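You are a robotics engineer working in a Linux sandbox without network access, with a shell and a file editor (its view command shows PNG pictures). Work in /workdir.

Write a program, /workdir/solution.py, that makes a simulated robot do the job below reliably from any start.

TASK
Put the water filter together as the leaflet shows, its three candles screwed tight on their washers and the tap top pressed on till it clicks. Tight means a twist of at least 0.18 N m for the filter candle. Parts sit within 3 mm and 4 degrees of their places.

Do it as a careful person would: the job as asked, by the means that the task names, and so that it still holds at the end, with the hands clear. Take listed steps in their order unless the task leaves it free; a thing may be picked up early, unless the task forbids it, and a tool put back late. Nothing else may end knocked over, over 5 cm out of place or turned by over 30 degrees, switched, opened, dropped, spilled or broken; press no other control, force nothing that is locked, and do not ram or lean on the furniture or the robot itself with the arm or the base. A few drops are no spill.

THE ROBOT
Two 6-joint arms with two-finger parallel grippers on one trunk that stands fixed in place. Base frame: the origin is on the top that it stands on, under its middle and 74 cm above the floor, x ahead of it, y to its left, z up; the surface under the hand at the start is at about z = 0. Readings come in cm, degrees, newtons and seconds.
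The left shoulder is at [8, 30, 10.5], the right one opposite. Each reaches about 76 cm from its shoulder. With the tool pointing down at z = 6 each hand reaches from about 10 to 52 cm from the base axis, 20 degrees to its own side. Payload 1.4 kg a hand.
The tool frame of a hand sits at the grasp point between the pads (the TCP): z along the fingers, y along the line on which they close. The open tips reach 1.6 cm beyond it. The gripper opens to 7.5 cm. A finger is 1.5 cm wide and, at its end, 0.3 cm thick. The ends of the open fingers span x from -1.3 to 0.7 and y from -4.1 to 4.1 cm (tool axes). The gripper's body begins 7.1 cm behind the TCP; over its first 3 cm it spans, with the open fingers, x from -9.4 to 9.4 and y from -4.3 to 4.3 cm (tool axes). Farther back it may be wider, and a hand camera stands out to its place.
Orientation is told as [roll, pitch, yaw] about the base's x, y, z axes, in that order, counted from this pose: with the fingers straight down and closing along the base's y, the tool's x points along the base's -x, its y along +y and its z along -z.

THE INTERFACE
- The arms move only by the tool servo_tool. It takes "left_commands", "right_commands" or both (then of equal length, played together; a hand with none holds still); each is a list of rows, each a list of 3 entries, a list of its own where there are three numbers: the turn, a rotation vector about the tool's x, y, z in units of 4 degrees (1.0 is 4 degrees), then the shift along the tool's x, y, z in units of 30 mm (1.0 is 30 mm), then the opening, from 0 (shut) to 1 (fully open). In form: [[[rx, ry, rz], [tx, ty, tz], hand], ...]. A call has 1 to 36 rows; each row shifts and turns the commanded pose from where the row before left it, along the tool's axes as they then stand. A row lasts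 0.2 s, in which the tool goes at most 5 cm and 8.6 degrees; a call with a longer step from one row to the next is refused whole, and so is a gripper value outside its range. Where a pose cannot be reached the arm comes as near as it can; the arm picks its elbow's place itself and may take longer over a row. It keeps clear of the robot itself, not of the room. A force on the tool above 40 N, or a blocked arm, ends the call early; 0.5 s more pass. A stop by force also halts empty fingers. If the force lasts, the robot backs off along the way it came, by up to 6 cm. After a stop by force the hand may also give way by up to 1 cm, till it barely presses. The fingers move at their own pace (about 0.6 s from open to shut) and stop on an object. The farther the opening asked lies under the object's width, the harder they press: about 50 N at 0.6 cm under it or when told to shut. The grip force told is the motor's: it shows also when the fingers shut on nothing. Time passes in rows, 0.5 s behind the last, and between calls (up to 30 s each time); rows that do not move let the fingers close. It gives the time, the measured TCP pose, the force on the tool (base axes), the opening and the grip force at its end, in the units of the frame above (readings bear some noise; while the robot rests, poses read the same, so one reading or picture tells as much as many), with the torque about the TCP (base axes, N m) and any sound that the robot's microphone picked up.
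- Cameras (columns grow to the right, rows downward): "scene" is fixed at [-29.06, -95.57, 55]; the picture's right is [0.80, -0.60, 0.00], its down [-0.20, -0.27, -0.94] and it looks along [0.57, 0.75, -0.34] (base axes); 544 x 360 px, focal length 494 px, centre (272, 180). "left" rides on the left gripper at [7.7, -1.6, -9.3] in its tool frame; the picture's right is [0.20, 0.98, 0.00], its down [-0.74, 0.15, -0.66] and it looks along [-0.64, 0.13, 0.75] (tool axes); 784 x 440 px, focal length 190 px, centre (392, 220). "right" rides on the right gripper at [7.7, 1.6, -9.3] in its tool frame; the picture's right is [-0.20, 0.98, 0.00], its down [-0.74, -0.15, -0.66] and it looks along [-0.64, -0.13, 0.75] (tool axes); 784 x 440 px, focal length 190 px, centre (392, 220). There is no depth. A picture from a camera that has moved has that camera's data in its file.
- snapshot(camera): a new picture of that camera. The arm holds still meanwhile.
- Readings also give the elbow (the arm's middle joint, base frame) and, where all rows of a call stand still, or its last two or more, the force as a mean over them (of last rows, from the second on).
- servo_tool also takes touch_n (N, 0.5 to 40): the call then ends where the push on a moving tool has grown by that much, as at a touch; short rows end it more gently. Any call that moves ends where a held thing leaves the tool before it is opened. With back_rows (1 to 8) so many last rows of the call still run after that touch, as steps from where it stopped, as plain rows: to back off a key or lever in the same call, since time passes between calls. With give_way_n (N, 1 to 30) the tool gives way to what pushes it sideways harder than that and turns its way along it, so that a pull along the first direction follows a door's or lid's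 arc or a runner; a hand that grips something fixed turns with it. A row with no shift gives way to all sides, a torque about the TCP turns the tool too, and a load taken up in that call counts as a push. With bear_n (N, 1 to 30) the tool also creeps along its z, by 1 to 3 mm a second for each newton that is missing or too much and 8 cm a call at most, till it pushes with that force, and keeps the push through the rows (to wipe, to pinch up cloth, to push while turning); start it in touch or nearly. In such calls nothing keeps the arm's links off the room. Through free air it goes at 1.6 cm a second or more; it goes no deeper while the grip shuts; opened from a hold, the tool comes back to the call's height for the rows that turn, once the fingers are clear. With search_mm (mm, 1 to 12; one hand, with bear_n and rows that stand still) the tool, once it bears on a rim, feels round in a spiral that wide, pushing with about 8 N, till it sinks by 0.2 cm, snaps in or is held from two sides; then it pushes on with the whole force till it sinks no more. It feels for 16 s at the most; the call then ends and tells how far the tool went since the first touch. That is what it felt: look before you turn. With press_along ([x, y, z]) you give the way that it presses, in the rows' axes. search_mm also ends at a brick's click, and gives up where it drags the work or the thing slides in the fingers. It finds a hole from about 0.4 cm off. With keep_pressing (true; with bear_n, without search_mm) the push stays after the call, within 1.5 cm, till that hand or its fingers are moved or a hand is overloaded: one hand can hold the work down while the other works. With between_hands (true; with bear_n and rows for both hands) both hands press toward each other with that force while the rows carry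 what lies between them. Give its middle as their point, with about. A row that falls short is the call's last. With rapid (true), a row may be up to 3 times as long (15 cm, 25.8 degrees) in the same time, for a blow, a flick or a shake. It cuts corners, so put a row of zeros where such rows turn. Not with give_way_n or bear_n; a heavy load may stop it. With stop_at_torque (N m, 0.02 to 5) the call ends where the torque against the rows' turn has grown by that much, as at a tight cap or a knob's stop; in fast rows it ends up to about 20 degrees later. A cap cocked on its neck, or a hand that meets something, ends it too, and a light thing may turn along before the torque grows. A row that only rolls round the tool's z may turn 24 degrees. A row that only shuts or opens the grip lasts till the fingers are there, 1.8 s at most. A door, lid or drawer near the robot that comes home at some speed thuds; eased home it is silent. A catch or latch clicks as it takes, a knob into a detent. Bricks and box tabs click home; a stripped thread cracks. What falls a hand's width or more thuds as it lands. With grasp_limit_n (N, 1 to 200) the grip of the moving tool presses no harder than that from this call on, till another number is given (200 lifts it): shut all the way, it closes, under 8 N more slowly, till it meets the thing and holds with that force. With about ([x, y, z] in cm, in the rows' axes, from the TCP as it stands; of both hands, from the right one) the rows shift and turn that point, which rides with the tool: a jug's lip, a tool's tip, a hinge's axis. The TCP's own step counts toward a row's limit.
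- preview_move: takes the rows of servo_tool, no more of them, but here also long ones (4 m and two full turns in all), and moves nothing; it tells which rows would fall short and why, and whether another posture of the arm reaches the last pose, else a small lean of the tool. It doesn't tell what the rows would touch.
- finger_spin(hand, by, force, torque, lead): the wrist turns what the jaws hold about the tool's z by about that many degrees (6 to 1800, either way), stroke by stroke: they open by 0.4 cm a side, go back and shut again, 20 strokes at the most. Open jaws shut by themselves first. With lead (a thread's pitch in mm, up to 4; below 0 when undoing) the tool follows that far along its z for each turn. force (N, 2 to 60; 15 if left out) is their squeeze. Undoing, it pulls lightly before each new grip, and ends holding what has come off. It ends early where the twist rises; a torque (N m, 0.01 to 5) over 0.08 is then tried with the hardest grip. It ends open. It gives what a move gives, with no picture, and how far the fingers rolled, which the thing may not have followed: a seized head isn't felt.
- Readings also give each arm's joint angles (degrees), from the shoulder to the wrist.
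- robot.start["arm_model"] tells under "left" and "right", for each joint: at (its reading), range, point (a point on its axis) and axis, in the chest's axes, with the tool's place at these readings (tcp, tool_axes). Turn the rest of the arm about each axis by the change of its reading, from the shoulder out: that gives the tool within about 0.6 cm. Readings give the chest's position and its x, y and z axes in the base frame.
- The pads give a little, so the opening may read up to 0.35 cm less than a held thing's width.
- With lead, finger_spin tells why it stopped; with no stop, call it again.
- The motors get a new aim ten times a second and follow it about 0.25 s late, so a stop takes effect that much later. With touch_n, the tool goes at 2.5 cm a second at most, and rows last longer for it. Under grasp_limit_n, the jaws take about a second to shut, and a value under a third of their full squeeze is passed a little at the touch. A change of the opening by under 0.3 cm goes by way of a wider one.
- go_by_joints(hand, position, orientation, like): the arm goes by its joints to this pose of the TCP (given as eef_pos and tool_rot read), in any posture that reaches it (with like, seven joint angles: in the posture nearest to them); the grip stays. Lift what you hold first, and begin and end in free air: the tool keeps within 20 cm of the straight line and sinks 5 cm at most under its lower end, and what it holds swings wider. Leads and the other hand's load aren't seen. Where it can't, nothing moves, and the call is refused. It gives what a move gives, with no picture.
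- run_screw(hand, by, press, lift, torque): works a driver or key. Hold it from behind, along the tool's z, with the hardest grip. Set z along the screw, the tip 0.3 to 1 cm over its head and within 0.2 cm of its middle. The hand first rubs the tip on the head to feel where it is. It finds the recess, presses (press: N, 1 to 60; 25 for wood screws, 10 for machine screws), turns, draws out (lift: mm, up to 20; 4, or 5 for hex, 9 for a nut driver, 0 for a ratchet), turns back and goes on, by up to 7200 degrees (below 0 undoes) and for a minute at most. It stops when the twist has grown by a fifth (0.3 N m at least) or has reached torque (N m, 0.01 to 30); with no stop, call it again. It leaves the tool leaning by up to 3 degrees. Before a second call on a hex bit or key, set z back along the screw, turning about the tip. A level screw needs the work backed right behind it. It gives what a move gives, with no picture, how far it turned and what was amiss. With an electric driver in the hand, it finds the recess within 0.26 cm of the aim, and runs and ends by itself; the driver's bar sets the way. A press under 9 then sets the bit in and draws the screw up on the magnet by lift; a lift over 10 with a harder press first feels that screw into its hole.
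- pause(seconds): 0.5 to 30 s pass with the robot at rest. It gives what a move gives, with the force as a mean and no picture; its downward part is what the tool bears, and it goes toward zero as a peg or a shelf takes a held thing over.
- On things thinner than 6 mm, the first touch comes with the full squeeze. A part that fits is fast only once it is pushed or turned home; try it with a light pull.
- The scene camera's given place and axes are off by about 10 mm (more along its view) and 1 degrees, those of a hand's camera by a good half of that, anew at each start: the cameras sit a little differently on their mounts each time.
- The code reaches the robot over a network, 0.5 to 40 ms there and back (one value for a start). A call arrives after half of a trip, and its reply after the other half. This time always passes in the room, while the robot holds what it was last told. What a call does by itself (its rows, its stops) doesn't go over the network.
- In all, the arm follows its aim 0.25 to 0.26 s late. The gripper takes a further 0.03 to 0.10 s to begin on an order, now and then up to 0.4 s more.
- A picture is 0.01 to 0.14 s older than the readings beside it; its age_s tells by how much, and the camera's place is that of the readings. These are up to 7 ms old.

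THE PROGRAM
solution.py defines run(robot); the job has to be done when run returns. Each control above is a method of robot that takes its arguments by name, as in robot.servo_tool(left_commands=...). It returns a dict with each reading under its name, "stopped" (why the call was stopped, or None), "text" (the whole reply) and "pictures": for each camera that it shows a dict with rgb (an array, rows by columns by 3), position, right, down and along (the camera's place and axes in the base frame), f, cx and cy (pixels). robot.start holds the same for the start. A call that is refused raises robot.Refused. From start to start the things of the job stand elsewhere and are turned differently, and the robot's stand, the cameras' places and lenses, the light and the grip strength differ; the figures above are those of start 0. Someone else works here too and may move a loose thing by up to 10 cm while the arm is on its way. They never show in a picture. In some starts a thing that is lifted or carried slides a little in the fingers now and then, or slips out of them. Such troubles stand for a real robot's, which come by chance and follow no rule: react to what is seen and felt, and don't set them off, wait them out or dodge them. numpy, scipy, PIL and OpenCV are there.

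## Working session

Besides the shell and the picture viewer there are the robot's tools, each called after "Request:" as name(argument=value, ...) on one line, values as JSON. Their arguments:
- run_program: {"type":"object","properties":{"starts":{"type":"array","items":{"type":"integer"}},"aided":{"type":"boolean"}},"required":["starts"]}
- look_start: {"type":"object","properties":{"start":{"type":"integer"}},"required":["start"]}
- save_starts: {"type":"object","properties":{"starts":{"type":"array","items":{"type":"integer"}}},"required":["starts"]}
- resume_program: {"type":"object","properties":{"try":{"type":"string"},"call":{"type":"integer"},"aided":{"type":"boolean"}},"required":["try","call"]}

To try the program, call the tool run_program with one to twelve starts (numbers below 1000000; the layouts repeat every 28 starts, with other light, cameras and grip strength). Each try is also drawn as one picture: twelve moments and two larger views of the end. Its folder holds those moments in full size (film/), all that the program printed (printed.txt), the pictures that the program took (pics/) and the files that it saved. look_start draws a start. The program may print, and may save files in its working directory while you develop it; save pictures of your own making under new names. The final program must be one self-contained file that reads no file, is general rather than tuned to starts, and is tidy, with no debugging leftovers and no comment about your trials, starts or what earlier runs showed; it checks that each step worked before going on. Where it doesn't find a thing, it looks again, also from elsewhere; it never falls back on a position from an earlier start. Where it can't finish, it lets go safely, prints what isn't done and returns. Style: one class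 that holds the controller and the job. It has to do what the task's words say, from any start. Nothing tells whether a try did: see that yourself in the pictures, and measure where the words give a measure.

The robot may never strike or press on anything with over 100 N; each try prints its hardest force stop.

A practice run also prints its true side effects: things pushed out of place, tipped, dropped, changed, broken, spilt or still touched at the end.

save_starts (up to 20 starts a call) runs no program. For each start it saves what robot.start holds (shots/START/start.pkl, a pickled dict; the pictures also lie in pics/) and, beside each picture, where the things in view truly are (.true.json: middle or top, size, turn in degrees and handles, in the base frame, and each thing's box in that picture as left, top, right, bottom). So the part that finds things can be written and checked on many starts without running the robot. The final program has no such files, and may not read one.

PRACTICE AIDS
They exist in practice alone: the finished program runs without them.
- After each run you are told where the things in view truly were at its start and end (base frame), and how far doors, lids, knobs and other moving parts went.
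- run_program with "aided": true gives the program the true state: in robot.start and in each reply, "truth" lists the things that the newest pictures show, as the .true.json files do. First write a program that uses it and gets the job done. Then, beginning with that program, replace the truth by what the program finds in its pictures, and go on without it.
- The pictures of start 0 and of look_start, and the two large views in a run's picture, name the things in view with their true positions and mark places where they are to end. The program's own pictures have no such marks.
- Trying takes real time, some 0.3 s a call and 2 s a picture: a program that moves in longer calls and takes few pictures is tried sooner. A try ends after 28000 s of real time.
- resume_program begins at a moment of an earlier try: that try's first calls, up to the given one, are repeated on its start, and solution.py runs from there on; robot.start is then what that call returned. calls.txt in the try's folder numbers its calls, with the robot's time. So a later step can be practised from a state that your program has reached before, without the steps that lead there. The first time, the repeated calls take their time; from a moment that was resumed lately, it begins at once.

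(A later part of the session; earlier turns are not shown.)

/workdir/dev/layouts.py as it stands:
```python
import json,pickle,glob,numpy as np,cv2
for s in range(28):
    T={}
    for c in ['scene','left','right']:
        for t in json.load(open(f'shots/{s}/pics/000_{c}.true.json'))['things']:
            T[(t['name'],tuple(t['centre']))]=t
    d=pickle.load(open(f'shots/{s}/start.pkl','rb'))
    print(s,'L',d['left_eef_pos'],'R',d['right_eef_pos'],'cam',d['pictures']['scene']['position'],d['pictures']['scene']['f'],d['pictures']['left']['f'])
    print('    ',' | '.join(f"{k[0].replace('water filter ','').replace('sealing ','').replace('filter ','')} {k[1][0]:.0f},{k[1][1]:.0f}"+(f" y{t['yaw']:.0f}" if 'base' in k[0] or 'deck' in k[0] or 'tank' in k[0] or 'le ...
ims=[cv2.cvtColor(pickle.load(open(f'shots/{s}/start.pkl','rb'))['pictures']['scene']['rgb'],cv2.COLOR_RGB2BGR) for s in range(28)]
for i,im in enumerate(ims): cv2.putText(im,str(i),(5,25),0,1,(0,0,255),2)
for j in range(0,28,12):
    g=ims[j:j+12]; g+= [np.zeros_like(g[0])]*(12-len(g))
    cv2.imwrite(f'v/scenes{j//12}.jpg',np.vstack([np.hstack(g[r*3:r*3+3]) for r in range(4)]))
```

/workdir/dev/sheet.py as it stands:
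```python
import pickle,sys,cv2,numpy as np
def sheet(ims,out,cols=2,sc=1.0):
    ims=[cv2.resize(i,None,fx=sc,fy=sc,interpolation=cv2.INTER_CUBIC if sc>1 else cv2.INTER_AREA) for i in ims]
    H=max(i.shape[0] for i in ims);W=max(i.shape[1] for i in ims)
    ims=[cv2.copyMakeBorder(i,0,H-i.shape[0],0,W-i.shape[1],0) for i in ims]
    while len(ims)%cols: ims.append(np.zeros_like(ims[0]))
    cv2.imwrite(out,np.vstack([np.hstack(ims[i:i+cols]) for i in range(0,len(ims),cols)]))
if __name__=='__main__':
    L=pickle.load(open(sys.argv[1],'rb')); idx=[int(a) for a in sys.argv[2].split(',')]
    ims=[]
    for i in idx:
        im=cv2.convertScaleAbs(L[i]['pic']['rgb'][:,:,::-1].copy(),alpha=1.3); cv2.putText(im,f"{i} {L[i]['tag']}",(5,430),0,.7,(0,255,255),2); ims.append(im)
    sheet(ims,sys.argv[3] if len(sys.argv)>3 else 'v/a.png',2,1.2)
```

```bash
cd /workdir; cat dev/shapes0.py dev/vis0.py dev/fit0.py
```

```text
import numpy as np
from k import *
WOOD,WALL,WHITE,BLUE,RED,BLACK,GREY,CREAM,SHADE,CLEAR=range(10)
def lathe(profile,at=(0,0,0),axis=(0,0,1)):
    """rows: origin, axis, r0,z0,r1,z1, colour, colour of the band before"""
    rows=[];col=None
    for a,b in zip(profile,profile[1:]):
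        col=a[2] if len(a)>2 else col
        rows.append([*at,*axis,*a[:2],*b[:2],col])
    return np.array(rows,float)
def around(r,first): return [Rz(first+120*k)@[r,0,0] for k in range(3)]
D=dict(seal_r=.63,seal_h=2.5,top_r=1.55,top_h=2.75,top_b=.85,top_H=3.2,c_fr=2.3,c_fh=1.0,c_r=2.3,c_h=6.4,c_r2=1.95,c_h2=6.8,c_k=1.35,c_H=8.4,
 w_R=1.75,w_r=.88,w_h=.8,d_R=8.45,d_z0=.5,d_h=1.8,d_fl=1.0,d_sr=4.5,d_s=.8,d_sh=2.7,d_p=.7,d_ph=4.2,d_er=9.3,d_eR=.9,d_ei=.42,d_e0=.5,d_e1=1.0,
 b_R=9.05,b_r=8.2,b_h=5.5,b_wr=8.0,b_H=16.,b_pr=9.3,b_p=.28,b_p0=16.,b_pH=17.5,b_tx=12.1,b_tH=8.7,b_tr=1.12,b_ti=.75,b_tf=1.37,b_tz=7.3,b_t1=6.,b_t0=4.7,b_pz=6.6,b_pp=.65,b_fl=1.15,
 t_R=8.,t_h=11.2,l_R=8.25,l_z0=.6,l_z1=.95,l_z2=1.3,l_c=3.75,l_ci=3.45,l_h=2.8,s_r=3.3,s_R=4.05,s_z=2.0,s_h=2.8,s_i=3.0,s_fl=.3,p_R=4.1,p_z0=.6,p_z1=.95,p_k=1.1,p_h=3.0,p_z2=1.1)
def shapes(D):
    g=type('G',(),D);S={}
    S['seal']=lathe([(0,0,RED),(g.seal_r-.15,0),(g.seal_r,.15),(g.seal_r,g.seal_h-.1),(g.seal_r-.1,g.seal_h),(0,g.seal_h)])
    S['tap top']=lathe([(0,0,BLUE),(g.top_r-.05,0),(g.top_r,.05),(g.top_r,g.top_h-.15),(g.top_r-.15,g.top_h),(g.top_b,g.top_h),(g.top_b,g.top_H-.15),(g.top_b-.15,g.top_H),(0,g.top_H)])
    S['candle']=lathe([(0,0,BLUE),(g.c_fr-.1,0),(g.c_fr,.1),(g.c_fr,g.c_fh,CREAM),(g.c_r,g.c_fh+.05),(g.c_r,g.c_h),(g.c_r2,g.c_h2),(g.c_k,g.c_h2,BLUE),(g.c_k,g.c_H-.2),(g.c_k-.2,g.c_H),(0,g.c_H)])
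    S['washer']=lathe([(g.w_r,0,BLACK),(g.w_R,0),(g.w_R,g.w_h),(g.w_r,g.w_h),(g.w_r,0)])
    S['deck']=np.vstack([lathe([(0,0,WHITE),(7.6,0),(7.6,g.d_z0),(g.d_R,g.d_z0),(g.d_R,g.d_h),(g.d_R-.25,g.d_h),(g.d_R-.25,g.d_fl),(g.d_p,g.d_fl),(g.d_p,g.d_ph-.1),(g.d_p-.1,g.d_ph),(0,g.d_ph)])]
      +[lathe([(g.d_s,g.d_fl,GREY),(g.d_s,g.d_sh-.25),(g.d_s-.22,g.d_sh),(0,g.d_sh)],p) for p in around(g.d_sr,180)]
      +[lathe([(g.d_ei,g.d_e0,WHITE),(g.d_eR,g.d_e0),(g.d_eR,g.d_e1),(g.d_ei,g.d_e1),(g.d_ei,g.d_e0)],p) for p in around(g.d_er,0)])
    S['base']=np.vstack([lathe([(0,0,WHITE),(g.b_R,0),(g.b_r,g.b_h),(0,g.b_h)]),lathe([(g.b_wr,g.b_h,CLEAR),(g.b_wr,g.b_H)]),
      lathe([(0,g.b_t0,WHITE),(.48,g.b_t0),(.66,g.b_t1),(g.b_tr-.2,g.b_t1),(g.b_tr,g.b_t1+.3),(g.b_tr,g.b_tz-.15),(g.b_tf,g.b_tz-.15),(g.b_tf,g.b_tz+.15),(g.b_tr,g.b_tz+.15),(g.b_tr,g.b_tH-.1),(g.b_tr-.1,g.b_tH),(g.b_ti,g.b_tH,SHADE),(g.b_ti-.05,g.b_tH-1.8),(0,g.b_tH-1.8)],(-g.b_tx,0,0)),
      lathe([(g.b_fl,8.,WHITE),(g.b_fl,8.3),(g.b_pp,8.3),(g.b_pp,11.1)],(0,0,g.b_pz),(-1,0,0))]
      +[lathe([(g.b_p,g.b_p0,BLUE),(g.b_p,g.b_pH-.25),(.1,g.b_pH),(0,g.b_pH)],p) for p in around(g.b_pr,0)]
      +[lathe([(0,g.b_p0-.7,WALL),(1.1,g.b_p0-.7),(1.1,g.b_p0),(0,g.b_p0)],p) for p in around(g.b_pr-.3,0)])
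    S['tank']=lathe([(g.t_R,0,CLEAR),(g.t_R,g.t_h)])
    S['lid']=lathe([(g.l_ci,g.l_z0,BLUE),(7.5,g.l_z0),(7.5,0),(7.6,0),(7.6,g.l_z0),(g.l_R,g.l_z0),(g.l_R,g.l_z1),(g.l_c,g.l_z2),(g.l_c,g.l_h),(g.l_ci,g.l_h),(g.l_ci,g.l_z0)])
    S['strainer']=lathe([(0,0,WHITE),(g.s_r,0),(g.s_r,g.s_z),(g.s_R,g.s_z),(g.s_R,g.s_h),(g.s_i,g.s_h),(g.s_i,g.s_fl,GREY),(0,g.s_fl)])
    S['cap']=lathe([(0,0,BLUE),(2.8,0),(2.8,g.p_z0),(g.p_R,g.p_z0),(g.p_R,g.p_z1),(g.p_k,g.p_z2),(g.p_k,g.p_h-.15),(g.p_k-.15,g.p_h),(0,g.p_h)])
    return S
import numpy as np,cv2
from shapes0 import *
COLOURS=np.array([(135,105,80),(125,126,118),(185,183,177),(50,85,150),(170,40,35),(35,35,37),(85,85,88),(175,165,143),(100,100,98),(105,145,180)],float)
def unit(v): return v/np.maximum(np.linalg.norm(v,axis=-1,keepdims=True),1e-9)
def apply(T,p): return np.asarray(p)@T[:3,:3].T+T[:3,3]
def inv(T): return pose(T[:3,:3].T,-T[:3,:3].T@T[:3,3])
def tone(rgb):
    l=np.log(rgb+12.0)
    return np.stack([l.mean(-1)*.45,l[...,2]-l[...,0],(l[...,0]-l[...,1])*.6],-1)
def band_normals(b):
    t=unit(b[:,8:10]-b[:,6:8]);return t[:,1],-t[:,0]
def hits(b,eye,rays):
    o=eye-b[:,:3];oz=(o*b[:,3:6]).sum(1);dz=rays@b[:,3:6].T
    A,B,C=1-dz*dz,rays@o.T-dz*oz,(o*o).sum(1)-oz*oz
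    nr,nz=band_normals(b);e=nr*b[:,6]+nz*(b[:,7]-oz);g=nz*dz
    disc=nr*nr*(B*B-A*C)+A*e*e+2*B*e*g+C*g*g
    root=np.abs(nr)*np.sqrt(np.maximum(disc,0))
    t=(-(nr*nr*B+e*g)+np.array([-1,1])[:,None,None]*root)/(nr*nr*A-g*g+1e-15)
    dr,dh=np.sqrt(np.maximum(A*t*t+2*B*t+C,0))-b[:,6],oz+t*dz-b[:,7]
    s=dh*nr-dr*nz
    ok=(disc>=0)&(t>0)&(s>=0)&(s<=np.linalg.norm(b[:,8:10]-b[:,6:8],axis=1))&(np.abs(dr*nr+dh*nz)<1e-3)
    return np.where(ok,t,np.inf)
def bounds(b):
    z=np.r_[b[:,2]+b[:,7]*b[:,5],b[:,2]+b[:,9]*b[:,5]];c=np.array([0,0,(z.min()+z.max())/2])
    return c,max((np.linalg.norm(b[:,:3]+b[:,3:6]*b[:,k+1:k+2]-c,axis=1)+b[:,k]).max() for k in (6,8))
def render(scene,eye,rays):
    depth=np.where(rays[:,2]<-1e-3,-eye[2]/np.minimum(rays[:,2],-1e-3),1e3)
    on=(depth<1e3)&(eye[0]+depth*rays[:,0]<76)
    paint=np.where(on,WOOD,WALL);depth[~on]=1e3;glass=[]
    for b,T in scene:
        c,rad=bounds(b);v=apply(T,c)-eye
        i=np.flatnonzero(v@v-np.maximum(rays@v,0)**2<rad*rad)
        if not len(i): continue
        t=hits(b,apply(inv(T),eye),rays[i]@T[:3,:3]);clear=b[:,10]==CLEAR
        if clear.any(): glass.append((i,t[:,:,clear]))
        t=np.where(clear,np.inf,t.min(0));k=t.argmin(1);t=t.min(1);m=t<depth[i]
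        depth[i[m]]=t[m];paint[i[m]]=b[k[m],10]
    layers=np.zeros(len(rays))
    for i,t in glass: layers[i]+=(t<depth[i,None]).sum((0,2))
    a=.72**layers[:,None]
    return a*COLOURS[paint]+(1-a)*COLOURS[CLEAR],depth
def outline(b,eye,step):
    """points, tangents of the circles and side lines that may show as edges"""
    nr,nz=band_normals(b);P=[];Tn=[]
    for i,(row) in enumerate(b):
        o,ax=row[:3],row[3:6];e=eye-o;ez=e@ax;u=e-ez*ax;er=np.linalg.norm(u);u=u/er;v=np.cross(ax,u)
        r0,z0,r1,z1=row[6:10];gap=step*np.hypot(er,ez-z0)
        L=np.hypot(r1-r0,z1-z0);c=(nr[i]*r0-nz[i]*(ez-z0))/(nr[i]*er+1e-12)
        if L>.4 and abs(c)<1:
            n=int(np.clip(L/gap,2,14));s=(np.arange(n)+.5)[:,None]/n
            for w in (c*u+np.sqrt(1-c*c)*v,c*u-np.sqrt(1-c*c)*v):
                P.append(o+w*(r0+s*(r1-r0))+ax*(z0+s*(z1-z0)));Tn.append(np.tile((w*(r1-r0)+ax*(z1-z0))/L,(n,1)))
        joined=lambda j,k:0<=j and k<len(b) and np.allclose(b[j,[0,1,2,8,9]],b[k,[0,1,2,6,7]])
        for r,z,j in [(r0,z0,i-1 if joined(i-1,i) else None)]+([] if joined(i,i+1) else [(r1,z1,None)]):
            if r<.05: continue
            n=int(np.clip(6.3*r/gap,10,64));a=(np.arange(n)+.5)[:,None]*2*np.pi/n
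            if j is not None:
                f=[nr[m]*(er*np.cos(a[:,0])-r)+nz[m]*(ez-z)>0 for m in (i,j)]
                a=a[(f[0]!=f[1])|(f[0]&(b[j,10]!=row[10]))]
            P.append(o+ax*z+r*(np.cos(a)*u+np.sin(a)*v));Tn.append(np.cos(a)*v-np.sin(a)*u)
    return np.vstack(P),np.vstack(Tn)
class View:
    def __init__(s,pic):
        s.rgb=pic['rgb'].astype('f4');s.f=pic['f'];s.c=np.array([pic['cx'],pic['cy']])-.5
        s.tone=cv2.GaussianBlur(tone(s.rgb).astype('f4'),(0,0),.6);s.free=np.ones(s.rgb.shape[:2],'u1')
    def pix(s,X): return X[...,:2]/np.maximum(X[...,2:],1e-3)*s.f+s.c
    def rays(s,u): return unit(np.concatenate([(u-s.c)/s.f,np.ones_like(u[...,:1])],-1))
def sample(im,u):
    u=u.astype('f4');return cv2.remap(im,u[...,0],u[...,1],cv2.INTER_LINEAR,borderMode=cv2.BORDER_REPLICATE)
def edges(view,C,scene,k,step=.02):
    b,T=scene[k];eye=C[:3,3];X,tn=outline(b,apply(inv(T),eye),step)
    M=inv(C)@T;Y=apply(M,X);u=view.pix(Y);H,W=view.free.shape
    ok=(Y[:,2]>2)&(u[:,0]>3)&(u[:,0]<W-4)&(u[:,1]>3)&(u[:,1]<H-4)
    ok[ok]=view.free[u[ok,1].round().astype(int),u[ok,0].round().astype(int)]>0
    X,Y,u,tn=X[ok],Y[ok],u[ok],tn[ok]
    if not len(X): return X,u,u,X
    n=unit(view.pix(Y+.01*tn@M[:3,:3].T)-u)@np.array([[0,1.],[-1,0]])
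    col,dep=render(scene,eye,view.rays(u[:,None]+np.array([-1.5,-.02,.02,1.5])[:,None]*n[:,None]).reshape(-1,3)@C[:3,:3].T)
    t=tone(col).reshape(-1,4,3);jump=t[:,2]-t[:,1];size=np.linalg.norm(jump,axis=1)
    ok=(size>.09)&(np.linalg.norm(t[:,0]-t[:,1],axis=1)+np.linalg.norm(t[:,3]-t[:,2],axis=1)<.4*size)
    ok&=dep.reshape(-1,4)[:,1:3].max(1)>np.linalg.norm(Y,axis=1)-.1
    return X[ok],u[ok],n[ok],jump[ok]
def response(view,u,n,jump):
    g=sample(view.tone,u+1.2*n[:,None])-sample(view.tone,u-1.2*n[:,None])
    size=np.linalg.norm(jump,axis=1)[:,None];along=(g*jump[:,None]).sum(-1)/size
    across=np.sqrt(np.maximum((g*g).sum(-1)-along**2,0))
    return (along-.35*across)/size
def best_shift(view,u,n,jump,reach,stride=1):
    g=np.arange(-(reach//stride),reach//stride+1)*stride;sh=np.stack(np.meshgrid(g,g),-1).reshape(-1,2)
    i=np.linspace(0,len(u)-1,min(len(u),70)).astype(int)
    s=np.clip(response(view,u[i,None]+sh,n[i],jump[i]),-.1,.5).mean(0)*2
    return sh[s.argmax()],s.max()
def match(view,u,n,jump,reach):
    s=np.arange(-reach,reach+.1,.5)
    r=response(view,u[:,None]+s[:,None]*n[:,None],n,jump)
    k=(r*(1-.4*(s/reach)**2)).argmax(1);peak=r[np.arange(len(u)),k];off=s[k]
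    ok=(peak>.2)&(k>0)&(k<len(s)-1);w=np.arange(-2,2.1,.5)
    for _ in range(2):
        line=sample(view.rgb,u[:,None]+(off[:,None]+w)[...,None]*n[:,None])
        g=np.maximum((np.diff(line,axis=1)*(line[:,-2]+line[:,-1]-line[:,0]-line[:,1])[:,None]).sum(-1),0)**2+1e-6
        off=off+np.clip((g*(w[1:]-.25)).sum(1)/g.sum(1),-.7,.7)
    return off,ok
def motion_rows(view,C,Xw,n,about):
    """d(offset along n)/d(world shift, turn about a point)"""
    Y=apply(inv(C),Xw);g=np.c_[n,-(n*Y[:,:2]).sum(1)/Y[:,2]]*(view.f/Y[:,2:])@C[:3,:3].T
    return np.c_[g,np.cross(Xw-about,g)]
def moved(T,d): return pose(Rot.from_rotvec(d[3:]).as_matrix()@T[:3,:3],T[:3,3]+d[:3])
def hand_mask(view,M,gap,grow=4):
    m=np.zeros(view.free.shape,'u1');I=inv(M)
    def fill(P): cv2.fillConvexPoly(m,cv2.convexHull(view.pix(apply(I,np.array(P,float))).round().astype('i4')),1)
    for s in (-1,1):
        knee=[(.75,0,-1),(.75,.6,-1),(-2.6,0,-1),(-2.6,.6,-1)]
        for piece in (knee+[(.75,0,1.6),(.75,.3,1.6),(-.3,0,1.6),(-.3,.3,1.6)],knee+[(.75,0,-7),(.75,2.6,-7),(.75,2.6,-4.8),(-5,0,-4),(-9.4,0,-6),(-9.4,2.6,-6)]):
            fill([(x,s*(gap/2+y),z) for x,y,z in piece])
    fill([(x,y,z) for x in (-8,1) for y in (-4.5,4.5) for z in (-6.2,-12)])
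    view.free=1-cv2.dilate(m,np.ones((2*grow+1,)*2,'u1'))
import pickle,sys,time
from vis0 import *
from sheet import sheet
NAMES={'water filter base':'base','tap seal':'seal','tap top':'tap top','candle deck':'deck','sealing washer':'washer','upper tank':'tank','filter lid':'lid','strainer cup':'strainer','filler cap':'cap','filter candle':'candle'}
def true_pose(t):
    k=NAMES[t['name']];c=np.array(t['centre'],float);c[2]=t['foot_top_z'][0]
    if k=='base': R=Rz(t['yaw']+90);return pose(R,c+R@[1.7,0,0])
    if k=='deck': R=Rz(t['yaw']+90);return pose(R,c-R@[.85,0,0])
    return pose(np.eye(3),c)
def cam(p):
    U,_,V=np.linalg.svd(np.c_[p['right'],p['down'],p['along']]);return pose(U@V,p['position'])
def tool(l): h=l['h'];return pose(rmat(l['read'][h+'_tool_rot']),l['read'][h+'_eef_pos'])
def draw(view,C,scene,sc=2,reach=2):
    im=cv2.resize(cv2.convertScaleAbs(view.rgb[:,:,::-1]*(1-.3*(view.free[...,None]==0)),alpha=1.3),None,fx=sc,fy=sc,interpolation=cv2.INTER_CUBIC)
    for k in range(len(scene)):
        X,u,n,j=edges(view,C,scene,k)
        if not len(u): continue
        off,ok=match(view,u,n,j,reach)
        for p,o,g in zip(u,off,ok): cv2.circle(im,tuple(int(a) for a in ((p+.5)*sc-.5).round()),1,(0,255,0) if g and abs(o)<.8 else (0,255,255) if g else (0,0,255),-1)
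    return im
def fit_cam(view,C,scene,coarse=True):
    C0=C
    if coarse:
        for reach in (20,8):
            A=[];b=[]
            for k in range(len(scene)):
                X,u,n,j=edges(view,C,scene,k)
                if len(u)<12: continue
                sh,s=best_shift(view,u,n,j,reach,2 if reach>10 else 1)
                if s>.45: A.append(-motion_rows(view,C,apply(scene[k][1],X),n,C[:3,3])/np.sqrt(len(u)));b.append(n@sh/np.sqrt(len(u)))
            if not A: return C,None
            A=np.vstack(A);b=np.concatenate(b);C=moved(C,np.linalg.solve(A.T@A/4+np.diag(1/np.array([1,1,1,.05,.05,.05])**2),A.T@b/4))
    for reach in (5,3,2,2):
        A=[];b=[]
        for k in range(len(scene)):
            X,u,n,j=edges(view,C,scene,k)
            if len(u)<6: continue
            off,ok=match(view,u,n,j,reach);A.append(-motion_rows(view,C,apply(scene[k][1],X),n,C[:3,3])[ok]);b.append(off[ok])
        if not A: return C,None
        A=np.vstack(A);b=np.concatenate(b);d=np.zeros(6)
        for _ in range(5):
            w=1/(1+((b-A@d)/(reach/3))**2);H=A.T@(A*w[:,None]);d=np.linalg.solve(H+np.diag(1/np.array([1,1,1,.05,.05,.05])**2),A.T@(w*b))
        C=moved(C,d)
    return C,H
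def load(run):
    L=pickle.load(open(f'runs/{run}/log.pkl','rb'));known={}
    for l in L:
        for t in l['truth']:
            if t['name'] in NAMES:
                k=NAMES[t['name']];known.setdefault((k,tuple(t['centre'])) if k in('washer','candle') else (k,),t)
    for l in L:
        for t in l['truth']:
            if t['name'] in NAMES and (NAMES[t['name']],) in known: known[(NAMES[t['name']],)]=t
        l['things']=dict(known);l['view']=View(l['pic']);hand_mask(l['view'],inv(tool(l))@cam(l['pic']),l['read'][l['h']+'_finger_gap'],7)
    return L
if __name__=='__main__':
    L=load('006_start0');S=shapes(D);ims=[]
    for i in map(int,sys.argv[1].split(',')):
        l=L[i];t0=time.time();scene=[(S[k[0]],true_pose(t)) for k,t in l['things'].items()]
        C,H=fit_cam(l['view'],cam(l['pic']),scene);E=inv(cam(l['pic']))@C
        print(i,E[:3,3].round(2),np.degrees(Rot.from_matrix(E[:3,:3]).as_rotvec()).round(2),time.time()-t0)
        ims.append(draw(l['view'],C,scene)[:560])
    sheet(ims,'v/a.png',1)
```

```bash
cd /workdir; cat dev/finger.py dev/err.py dev/err2.py; python3 dev/layouts.py | head -80
```

```text
import pickle,sys
from vis0 import *
from fit0 import cam,tool
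from sheet import sheet
F=dict(xb=-.48,t0=.26,zk=-.66,tk=.56,z2=-4.9,t2=2.25,x3=-5.45,a=.04,y0=-.05,xf2=.72)
def pieces(F,gap):
    g=type('G',(),F);out=[]
    yi=lambda z:g.y0+g.a*(1.6-z); xb=lambda z:g.xb+(g.x3-g.xb)*(1.6-z)/5.6; xf=lambda z:.7+(g.xf2-.7)*(1.6-z)/6.6
    sec=lambda z,t:[(xf(z),yi(z),z),(xf(z),t,z),(xb(z),yi(z),z),(xb(z),min(t,.26+.1*(1.6-z)),z)]
    for s in (-1,1):
        for p in (sec(1.6,g.t0)+sec(g.zk,g.tk),sec(g.zk,g.tk)+sec(g.z2,g.t2)):
            out.append((np.array(p)+[0,gap/2,0])*[1,s,1])
    return out
def wires(view,M,P):
    U=[view.pix(apply(inv(M),p)).astype('f4') for p in P];Hs=[cv2.convexHull(u,returnPoints=False)[:,0] for u in U];out=[]
    for k,(p,u,h) in enumerate(zip(P,U,Hs)):
        for a,b in zip(h,np.roll(h,-1)):
            L=np.linalg.norm(u[b]-u[a]);n=(u[b]-u[a])[::-1]*[1,-1]/L
            if n@(u[a]-u.mean(0))<0:n=-n
            m=int(np.ceil(L/3))
            for s in (np.arange(m)+.5)/m:
                X=p[a]+s*(p[b]-p[a]);q=view.pix(apply(inv(M),X))
                if X[2]>-4.3 and q[1]<275 and all(cv2.pointPolygonTest(U[j][Hs[j]],tuple(map(float,q+n)),False)<0 for j in range(len(P))): out.append((k,a,b,s,*q,*n))
    return np.array(out)
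def pts(P,w): P=np.array(P);k,a,b=w[:,:3].astype(int).T;return P[k,a]+w[:,3:4]*(P[k,b]-P[k,a])
if __name__=='__main__':
    items=[];Ms={};M0={}
    for s in range(28):
        d=pickle.load(open(f'shots/{s}/start.pkl','rb'))
        for h in SH: items.append(((s,h),dict(h=h,pic=d['pictures'][h],read=d)))
    L=pickle.load(open('runs/006_start0/log.pkl','rb'))
    for i in (29,30,33,35,36,37,62,63,64,65,66,67): items.append(((0,L[i]['h']),L[i]))
    for k,l in items:
        l['view']=View(l['pic']);l['gap']=l['read'][l['h']+'_finger_gap']
        M0.setdefault(k,inv(tool(l))@cam(l['pic']))
    for h in SH: a=np.array([M0[k] for k in M0 if k[1]==h]);print(h,a.mean(0).round(4),a.std(0)[:3,3])
    Ms=dict(M0);keys=list(Ms);nf=len(F);dark=np.array([[.4,0,0.]])
    for k in keys:
        l=next(l for kk,l in items if kk==k);w=wires(l['view'],Ms[k],pieces(F,l['gap']));n=w[:,6:];X=pts(pieces(F,l['gap']),w)
        G=np.stack(np.meshgrid(np.arange(-1.3,1.31,.1),np.arange(-1.3,1.31,.1),np.arange(-1.5,1.51,.3)),-1).reshape(-1,3)
        U=l['view'].pix(apply(inv(Ms[k]),X)[:,None]-G);sc=np.clip(response(l['view'],U,n,dark.repeat(len(n),0)),-.1,.5).mean(0)
        Ms[k]=moved(Ms[k],np.r_[Ms[k][:3,:3]@G[sc.argmax()],0,0,0]);print(round(sc.max()*2,2),end=' ')
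    F0=dict(F)
    for it,reach in enumerate((3,3,2,2,2)):
        N=nf+6*len(keys);H=np.zeros((N,N));g=np.zeros(N);rs=[]
        for k,l in items:
            v=l['view'];M=Ms[k];P=pieces(F,l['gap']);w=wires(v,M,P);u,n=w[:,4:6],w[:,6:];off,ok=match(v,u,n,dark.repeat(len(u),0),reach);X=pts(P,w)
            J=np.zeros((len(u),N));R=motion_rows(v,M,X,n,M[:3,3]);j=nf+6*keys.index(k);J[:,j:j+6]=-R
            for i,p in enumerate(F): J[:,i]=((pts(pieces({**F,p:F[p]+1e-3},l['gap']),w)-X)*R[:,:3]).sum(1)*1e3
            wt=ok/(1+(off/(reach/3))**2)*(4 if l['gap']<7 else 1);H+=J.T@(J*wt[:,None]);g+=J.T@(wt*off);rs+=list(off[ok])
        pr=np.r_[[1/.5**2]*nf,np.tile([1/.4**2]*3+[1/.008**2]*3,len(keys))]
        x0=np.r_[[F0[p]-F[p] for p in F],np.concatenate([np.r_[M0[k][:3,3]-Ms[k][:3,3],Rot.from_matrix(M0[k][:3,:3]@Ms[k][:3,:3].T).as_rotvec()] for k in keys])]
        d=np.linalg.solve(H+np.diag(pr),g+pr*x0)
        for i,p in enumerate(F):F[p]+=d[i]
        for i,k in enumerate(keys):Ms[k]=moved(Ms[k],d[nf+6*i:nf+6*i+6])
        print(np.median(np.abs(rs)).round(3),{p:round(float(x),2) for p,x in F.items()})
    E=np.array([np.r_[Ms[k][:3,3]-M0[k][:3,3],np.degrees(Rot.from_matrix(Ms[k][:3,:3]@M0[k][:3,:3].T).as_rotvec())] for k in keys])
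    print(E[::2].mean(0).round(2),E[1::2].mean(0).round(2),E.std(0).round(2),np.abs(E).max(0).round(2),E[:2].round(2))
    pickle.dump(Ms,open('dev/mounts.pkl','wb'));ims=[]
    for k,l in [items[i] for i in (8,21,60,63)]:
        w=wires(l['view'],Ms[k],pieces(F,l['gap']));im=cv2.resize(l['pic']['rgb'][160:300,240:560,::-1],None,fx=3,fy=3,interpolation=cv2.INTER_CUBIC)
        for p in w[:,4:6]: cv2.circle(im,tuple(int(a) for a in ((p-[240,160]+.5)*3-.5).round()),1,(0,255,0),-1)
        ims.append(im)
    sheet(ims,'v/a.png',2)
import pickle
from fit0 import *
np.set_printoptions(linewidth=200,suppress=True,precision=2)
L,objs,D=pickle.load(open('dev/ba.pkl','rb'))
def jac(h,q):
    T=fk(h,q);J=np.zeros((6,6))
    for i in range(6):
        B=fk(h,q+np.eye(6)[i]*1e-3);J[:3,i]=(B[:3,3]-T[:3,3])*1e3;J[3:,i]=np.degrees(Rot.from_matrix(B[:3,:3]@T[:3,:3].T).as_rotvec())*1e3
    return J
for l in L:
    h=l['h'];G=l['C']@inv(l['M']);T=tool(l);q=ik(h,T);cov=np.linalg.inv(l['H']*2+1e-3*np.eye(6));sd=np.sqrt(np.diag(cov))
    e=np.r_[G[:3,3]-T[:3,3],np.degrees(Rot.from_matrix(G[:3,:3]@T[:3,:3].T).as_rotvec())]
    qq=ik(h,G)
    if sd[:3].max()<.07 and qq is not None: print(h[0],q.round(0),'world',e,'dq',qq-q)
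import pickle,sys
from fit0 import *
np.set_printoptions(linewidth=200,suppress=True,precision=2)
L,objs,D=pickle.load(open('dev/ba.pkl','rb'))
def frames(h,q):
    s=-1 if h=='left' else 1;F=[]
    R=Rz(s*q[0]);F.append((SH[h]-[0,0,4],R,s*R[:,2]));p=SH[h]+R@[2,0,0]
    R=R@Ry(q[1]);F.append((p,R,R[:,1]));p=p+R@[0,0,26.4]
    R=R@Ry(q[2]);F.append((p,R,R[:,1]));p=p+R@[-6,0,24.5]
    R=R@Ry(q[3]);F.append((p,R,R[:,1]));p=p+R@[0,0,7.4]
    R=R@Rx(s*(q[4]-90));F.append((p,R,s*R[:,0]));R=R@Rz(s*q[5]);F.append((p,R,s*R[:,2]))
    return F
def basis(l,prev):
    h=l['h'];T=tool(l);q=ik(h,T);F=frames(h,q);c=l['C'][:3,3];rad=np.pi/180
    tw=lambda p,a:np.r_[np.cross(a,c-p),a]*rad
    J=np.array([tw(p,a) for p,R,a in F]).T
    ms=[(1.5,(F[1][0]+F[2][0])/2,1),(1.,(F[2][0]+F[3][0])/2,2),(.45,F[3][0]*.3+.7*F[4][0],3),(.4,F[4][0]+F[4][1][:,2]*1,4),(.6,F[4][0]+F[5][1]@[.5,0,7],5)]
    tau=np.array([sum(m*.098*np.cross(p-F[i][0],[0,0,-1])@F[i][2] for m,p,k in ms if k>=i) for i in range(6)])
    qm=np.array([30,0,95,55,90,0]);B={}
    B['off']=(J,1.5)
    B['gain']=(J*(q-qm)/57,1.)
    B['sin']=(np.c_[J*np.sin((q-qm)*rad),J*(np.cos((q-qm)*rad)-1)],1.)
    B['sin2']=(np.c_[J*np.sin(2*(q-qm)*rad),J*(np.cos(2*(q-qm)*rad)-1)],.2)
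    B['grav']=((J*tau*[1,.2,.2,1,1,1])[:,1:],1.)
    B['tool']=(np.array([np.r_[a*.3,0,0,0] for a in T[:3,:3].T]+[tw(T[:3,3],a) for a in T[:3,:3].T]).T,1.5)
    B['base']=(np.array([np.r_[a*.3,0,0,0] for a in np.eye(3)]+[tw(F[0][0],a)*.5 for a in np.eye(3)]).T,1.)
    B['geo']=(np.array([np.r_[a*.1,0,0,0] for p,R,_ in F[:5] for a in R.T]+[tw(p,a)*.3 for p,R,_ in F[:5] for a in R.T]).T,1.)
    B['back']=(J*np.sign(np.round(q-prev,0)),.3)
    Cn=T@l['M'];e=np.r_[l['C'][:3,3]-Cn[:3,3],Rot.from_matrix(l['C'][:3,:3]@Cn[:3,:3].T).as_rotvec()]
    return B,e,q
for h in SH:
    I=[];prev=np.zeros(6)
    for l in L:
        if l['h']!=h: continue
        B,e,q=basis(l,prev)
        if np.abs(q-prev).max()<1: continue
        prev=q;cov=np.linalg.inv(l['H']/2+1e-3*np.eye(6))
        if np.sqrt(np.diag(cov))[:3].max()<.15: I.append((B,e,cov,l,q))
    print(h,len(I))
    for names in ['off','tool','off tool','off tool base','off gain','off tool grav','off tool gain','off tool sin','off tool base grav','off tool base geo grav','off tool base gain','off tool base sin','off tool base sin grav','off tool base sin grav geo','off tool base sin sin2 grav geo','off tool base sin grav back']:
        A=[np.hstack([B[n][0]*B[n][1] for n in names.split()]) for B,*_ in I];W=[np.linalg.inv(c+np.diag([.03**2]*3+[.001**2]*3)) for _,_,c,*_ in I]
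        H=np.eye(A[0].shape[1])+sum(a.T@w@a for a,w in zip(A,W));g=sum(a.T@w@i[1] for a,w,i in zip(A,W,I));R=[];chi=[]
        for a,w,i in zip(A,W,I):
            r=i[1]-a@np.linalg.solve(H-a.T@w@a,g-a.T@w@i[1]);chi.append(r@w@r/6);T=tool(i[3])
            R.append(np.r_[(r[:3]+np.cross(r[3:],T[:3,3]-i[3]['C'][:3,3]))*10,np.degrees(r[3:])])
        x=np.linalg.solve(H,g);ev=-.5*(sum(i[1]@w@i[1] for w,i in zip(W,I))-g@x)-.5*np.linalg.slogdet(H)[1]
        print(f'{names:36s}',np.sqrt(np.mean(np.square(R),0)),round(np.mean(chi),2),round(ev))
        if names in('off tool base sin grav','off tool base sin grav back','off gain'):
            k=0
            for n in names.split(): m=I[0][0][n][0].shape[1];print('      ',n,x[k:k+m]*I[0][0][n][1]);k+=m
0 L [39.72, 29.7, 11.37] R [39.85, -29.7, 12.01] cam [-29.06 -95.57  55.  ] 494.5 189.5
     candle deck 33,37 y26 | filler cap 47,-24 | candle 13,-12 | candle 21,8 | candle 26,19 | lid 30,-26 y-90 | idli mould 30,-43 | idli mould 46,-42 | washer 12,6 | washer 15,-2 | washer 31,-11 | strainer cup 47,-12 | tap seal 15,20 | upper tank 59,31 y-97 | base 40,5 y-90 | leaflet 67,-19 y-89
1 L [16.0, 53.39, 14.69] R [30.72, -29.72, 12.53] cam [ -9.79 -31.76  93.22] 455.5 189.5
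     candle deck 32,71 y-82 | filler cap 42,8 | candle 5,45 | candle 8,61 | candle 25,23 | lid 22,10 y-90 | idli mould 23,-24 | washer 18,22 | washer 18,38 | washer 35,56 | steamer dish 32,-41 | strainer cup 40,19 | tap seal 20,51 | tap top 17,32 | upper tank 59,61 y-94 | base 37,40 y-87
2 L [39.78, 29.69, 11.29] R [39.83, -29.74, 11.98] cam [-56.76 -74.14  47.53] 494.5 189.5
     candle deck 26,46 y52 | filler cap 49,-13 | candle 13,-10 | candle 13,11 | candle 34,28 | lid 32,-13 y-89 | idli mould 30,-33 | idli mould 46,-32 | washer 20,6 | washer 24,12 | steamer hood 51,-50 | strainer cup 49,-2 | tap seal 25,17 | tap top 41,-0 | upper tank 60,36 y-86 | base 41,14 y-90
3 L [39.72, 29.72, 11.32] R [39.74, -29.68, 12.02] cam [-47.66 -77.16  56.74] 494.5 189.5
     candle deck 30,45 y-114 | filler cap 51,-17 | candle 12,15 | candle 19,25 | candle 31,27 | lid 18,-13 y90 | idli mould 30,-33 | idli mould 46,-32 | washer 20,17 | washer 31,-5 | steamer hood 51,-50 | strainer cup 49,-4 | tap seal 18,6 | tap top 13,1 | upper tank 61,35 y74 | base 39,12 y-88
4 L [15.94, 53.96, 11.71] R [39.86, -29.69, 12.1] cam [ -1.48  37.53 140.98] 494.5 189.5
     candle deck 37,56 y-91 | filler cap 47,-7 | candle 13,48 | candle 16,6 | candle 38,42 | lid 31,-5 y-89 | idli mould 46,-22 | washer 21,18 | washer 25,10 | washer 28,39 | steamer hood 51,-40 | strainer cup 48,7 | tap seal 30,10 | tap top 14,23 | upper tank 64,43 y68 | base 40,25 y-90
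5 L [39.73, 29.69, 11.33] R [39.81, -29.69, 11.98] cam [ -68.87 -114.15   81.26] 494.5 189.5
     candle deck 32,36 y-88 | filler cap 46,-24 | candle 16,-4 | candle 17,25 | candle 36,20 | lid 30,-26 y-90 | idli mould 30,-43 | idli mould 46,-42 | washer 14,14 | washer 19,4 | strainer cup 43,-11 | tap seal 34,-11 | tap top 10,-0 | upper tank 55,27 y-44 | base 38,5 y-89 | leaflet 67,-14 y-91
6 L [39.78, 29.74, 10.96] R [39.84, -29.68, 11.86] cam [ -98.47 -146.56   91.88] 494.5 189.5
     candle deck 26,35 y169 | filler cap 47,-26 | candle 17,9 | candle 18,17 | candle 30,19 | lid 30,-26 y-90 | idli mould 28,-59 | idli mould 30,-43 | idli mould 46,-42 | washer 24,3 | washer 33,-12 | steamer hood 51,-60 | strainer cup 49,-10 | upper tank 52,28 y43 | base 40,5 y-90 | leaflet 66,-13 y-90
7 L [39.75, 29.66, 11.37] R [39.81, -29.68, 12.04] cam [-26.77 -98.    47.71] 494.5 189.5
     candle deck 32,36 y-96 | filler cap 48,-25 | candle 10,1 | candle 18,6 | candle 25,21 | lid 30,-26 y-90 | idli mould 30,-43 | idli mould 46,-42 | washer 30,-12 | washer 35,20 | strainer cup 41,-10 | tap seal 54,-6 | tap top 55,11 | upper tank 53,25 y-5 | base 40,5 y-90 | leaflet 67,-15 y-90
8 L [39.66, 29.72, 10.91] R [39.84, -29.67, 11.85] cam [ -48.28 -143.86   50.64] 494.5 189.5
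     candle deck 33,34 y-90 | filler cap 48,-27 | candle 16,23 | candle 18,-0 | candle 23,17 | lid 30,-26 y-90 | idli mould 30,-43 | idli mould 46,-42 | washer 8,-10 | washer 9,7 | steamer hood 51,-60 | strainer cup 50,-13 | tap top 8,-4 | upper tank 56,29 y-71 | base 40,3 y-90 | leaflet 67,-15 y-90
9 L [39.74, 29.69, 10.25] R [39.81, -29.69, 12.05] cam [-28.28 -94.56  57.12] 494.5 189.5
     candle deck 26,35 y-165 | filler cap 47,-25 | candle 16,16 | candle 24,18 | candle 42,22 | lid 22,-24 y-94 | idli mould 30,-43 | idli mould 46,-42 | washer 20,1 | washer 36,-15 | steamer hood 51,-60 | strainer cup 50,-15 | tap top 13,0 | upper tank 56,30 y-162 | base 41,3 y-94 | leaflet 67,-15 y-90
10 L [39.81, 29.65, 11.22] R [39.76, -29.69, 12.14] cam [-21.04 -49.6  120.23] 472.9 189.5
     candle deck 34,30 y-94 | filler cap 48,-31 | candle 21,6 | candle 25,14 | candle 45,16 | lid 31,-30 y-90 | idli mould 30,-48 | idli mould 46,-47 | washer 11,4 | washer 15,-16 | washer 23,-8 | strainer cup 47,-18 | tap seal 54,-3 | tap top 38,-18 | upper tank 65,14 y-9 | base 40,0 y-90
11 L [39.77, 29.7, 11.52] R [39.63, -29.68, 12.23] cam [ 12.88   4.52 109.94] 438.5 189.5
     candle deck 24,29 y168 | filler cap 49,-30 | candle 22,1 | candle 28,-16 | candle 39,19 | lid 32,-29 y-96 | idli mould 30,-48 | idli mould 46,-47 | washer 16,-26 | washer 20,-15 | washer 42,-16 | strainer cup 51,-18 | tap seal 54,-6 | tap top 19,-7 | upper tank 54,24 y-179 | base 40,0 y-90
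12 L [39.81, 29.71, 11.72] R [39.76, -29.68, 12.11] cam [ -52.98 -191.42   59.81] 494.5 189.5
     candle deck 33,33 y-86 | filler cap 48,-24 | candle 16,18 | candle 23,-8 | lid 30,-26 y-90 | idli mould 28,-59 | idli mould 30,-43 | idli mould 46,-42 | washer 41,-12 | steamer hood 51,-60 | strainer cup 50,-11 | tap top 16,-23 | upper tank 55,29 y166 | base 42,5 y-94 | leaflet 67,-15 y-90
13 L [39.87, 29.79, 11.42] R [39.78, -29.74, 12.06] cam [ -7.22 -35.71  88.66] 361.8 189.5
     candle deck 26,46 y-129 | filler cap 44,-16 | candle 12,13 | candle 17,23 | candle 30,29 | lid 16,-12 y97 | idli mould 30,-33 | idli mould 46,-32 | washer 24,7 | washer 32,-10 | washer 35,2 | strainer cup 50,-1 | tap seal 30,2 | tap top 16,3 | upper tank 57,40 y168 | base 40,15 y-90
14 L [39.8, 29.65, 11.65] R [39.85, -29.68, 12.31] cam [  7.56 -12.33 100.32] 348.9 189.5
     candle deck 35,37 y6 | filler cap 51,-22 | candle 8,16 | candle 16,33 | candle 23,21 | lid 20,-17 y11 | idli mould 30,-38 | idli mould 46,-37 | washer 19,13 | washer 21,3 | washer 35,-9 | steamer hood 51,-55 | strainer cup 48,-10 | tap top 36,-17 | upper tank 64,27 y-21 | base 41,6 y-90
15 L [39.69, 29.75, 11.43] R [39.72, -29.73, 12.11] cam [ 14.12 -11.06 101.85] 378.0 189.5
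     candle deck 34,34 y-89 | filler cap 49,-24 | candle 17,8 | candle 19,33 | candle 31,19 | lid 30,-26 y-90 | idli mould 30,-43 | idli mould 46,-42 | washer 13,-10 | washer 28,-9 | washer 37,-10 | strainer cup 49,-13 | tap top 21,-6 | upper tank 62,24 y-88 | base 40,5 y-90 | leaflet 67,-15 y-90
16 L [18.83, 62.66, 11.89] R [39.62, -29.71, 12.33] cam [  4.69  46.35 110.22] 427.0 189.5
     candle deck 34,64 y-89 | filler cap 47,4 | candle 13,49 | candle 14,58 | candle 22,48 | lid 30,4 y-90 | idli mould 28,-29 | washer 16,35 | washer 19,25 | washer 19,18 | steamer hood 51,-30 | strainer cup 48,18 | tap seal 56,46 | tap top 35,20 | upper tank 58,59 y75 | base 40,35 y-90
17 L [40.06, 29.86, 12.96] R [39.8, -29.72, 12.41] cam [ -2.22   6.55 146.49] 494.5 189.5
     candle deck 34,64 y-97 | filler cap 50,4 | candle 13,50 | candle 16,40 | candle 33,48 | lid 20,6 y90 | idli mould 28,-29 | washer 15,25 | washer 33,13 | washer 33,20 | steamer dish 38,-46 | steamer hood 52,-30 | strainer cup 45,17 | tap top 40,4 | upper tank 64,53 y162 | base 38,35 y-90
18 L [29.0, 37.48, 13.13] R [39.78, -29.68, 12.33] cam [  8.53   5.1  107.23] 314.1 189.5
     candle deck 27,46 y-96 | filler cap 43,-14 | candle 12,19 | candle 18,31 | candle 20,22 | lid 27,-12 y-88 | idli mould 25,-33 | idli mould 42,-32 | washer 5,7 | washer 12,-0 | washer 20,0 | steamer hood 46,-50 | strainer cup 42,3 | tap top 20,13 | upper tank 52,44 y-91 | base 38,19 y-88
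19 L [30.12, 24.26, 12.01] R [39.76, -29.7, 12.03] cam [ 11.54  21.79 110.14] 491.6 189.5
     candle deck 33,54 y-90 | filler cap 50,-4 | candle 16,18 | candle 18,46 | candle 27,24 | lid 31,-1 y-90 | idli mould 46,-22 | washer 14,6 | washer 24,14 | washer 36,39 | steamer hood 51,-40 | strainer cup 49,8 | tap seal 19,28 | tap top 33,11 | upper tank 56,48 y-64 | base 43,25 y-91
20 L [39.54, 29.69, 11.62] R [39.7, -29.73, 12.22] cam [  9.5    5.63 110.08] 293.4 189.5
     candle deck 28,35 y-1 | filler cap 48,-24 | candle 14,22 | candle 16,-3 | candle 34,19 | lid 24,-24 y-88 | idli mould 30,-43 | idli mould 46,-42 | washer 14,10 | washer 23,-0 | washer 24,-11 | strainer cup 50,-12 | tap top 45,19 | upper tank 56,36 y-169 | base 40,5 y-90 | leaflet 67,-15 y-90
21 L [39.45, 29.71, 11.34] R [39.8, -29.69, 11.95] cam [-14.94  30.93 135.72] 494.5 189.5
     candle deck 29,38 y-85 | filler cap 44,-20 | candle 1,12 | candle 14,41 | candle 14,17 | lid 26,-20 y-90 | idli mould 25,-38 | idli mould 42,-37 | washer 10,6 | washer 11,-3 | washer 13,-10 | steamer hood 46,-55 | strainer cup 41,-6 | tap top 17,-2 | upper tank 51,36 y-15 | base 32,10 y-91
22 L [30.79, 29.69, 11.55] R [39.75, -29.69, 12.02] cam [ -0.49  -4.21 102.24] 352.2 189.5
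     candle deck 28,40 y-179 | filler cap 41,-20 | candle 15,24 | candle 16,10 | candle 57,19 | lid 26,-20 y-90 | idli mould 25,-38 | idli mould 42,-37 | washer 7,6 | washer 17,2 | washer 19,-7 | steamer hood 46,-55 | strainer cup 42,-8 | tap top 10,-13 | upper tank 49,35 y104 | base 36,12 y-91
23 L [39.68, 29.8, 11.36] R [39.77, -29.67, 12.12] cam [ -4.02  32.44 137.55] 494.5 189.5
     candle deck 33,44 y-90 | filler cap 50,-14 | candle 15,41 | candle 32,30 | candle 61,23 | lid 32,-15 y-90 | idli mould 30,-33 | idli mould 46,-32 | washer 17,4 | washer 20,19 | washer 30,-2 | strainer cup 50,-3 | tap seal 55,6 | tap top 12,-13 | upper tank 54,38 y-97 | base 40,15 y-90
24 L [39.85, 29.76, 11.07] R [39.57, -29.7, 12.29] cam [ -20.9  -101.96   62.83] 494.5 189.5
     candle deck 32,35 y94 | filler cap 44,-24 | candle 14,8 | candle 15,16 | candle 18,-19 | lid 30,-26 y-90 | idli mould 30,-43 | idli mould 46,-42 | washer 17,-3 | washer 33,21 | strainer cup 45,-13 | tap seal 53,-22 | tap top 56,12 | upper tank 54,30 y27 | base 36,4 y-96 | leaflet 67,-14 y-89
25 L [39.86, 29.7, 11.74] R [39.86, -29.72, 12.41] cam [ -2.3   22.32 107.75] 417.2 189.5
     candle deck 24,37 y-168 | filler cap 49,-24 | candle 16,21 | candle 23,6 | candle 34,21 | lid 30,-26 y-90 | idli mould 30,-43 | idli mould 46,-42 | washer 6,-11 | washer 17,-12 | washer 25,-3 | strainer cup 36,-11 | tap seal 59,10 | tap top 23,-10 | upper tank 60,31 y-128 | base 42,6 y-94
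26 L [39.68, 29.88, 10.77] R [39.68, -29.69, 12.2] cam [-24.45 -94.42  50.52] 494.5 189.5
     candle deck 31,45 y-92 | filler cap 48,-14 | candle 7,7 | candle 17,28 | candle 37,30 | lid 32,-15 y-93 | idli mould 30,-33 | idli mould 46,-32 | washer 18,10 | washer 18,19 | washer 20,1 | strainer cup 47,-2 | tap seal 25,30 | tap top 13,-7 | upper tank 55,43 y146 | base 40,15 y-88
27 L [39.49, 29.7, 10.44] R [39.77, -29.72, 11.95] cam [-34.64 -57.98  43.82] 424.1 189.5
     candle deck 31,34 y-83 | filler cap 46,-23 | candle 19,-11 | candle 23,4 | candle 35,19 | lid 30,-26 y-90 | idli mould 30,-43 | idli mould 46,-42 | washer 13,19 | washer 21,16 | washer 30,-8 | strainer cup 42,-11 | tap seal 55,-28 | tap top 20,-4 | upper tank 56,30 y150 | base 40,5 y-90
```

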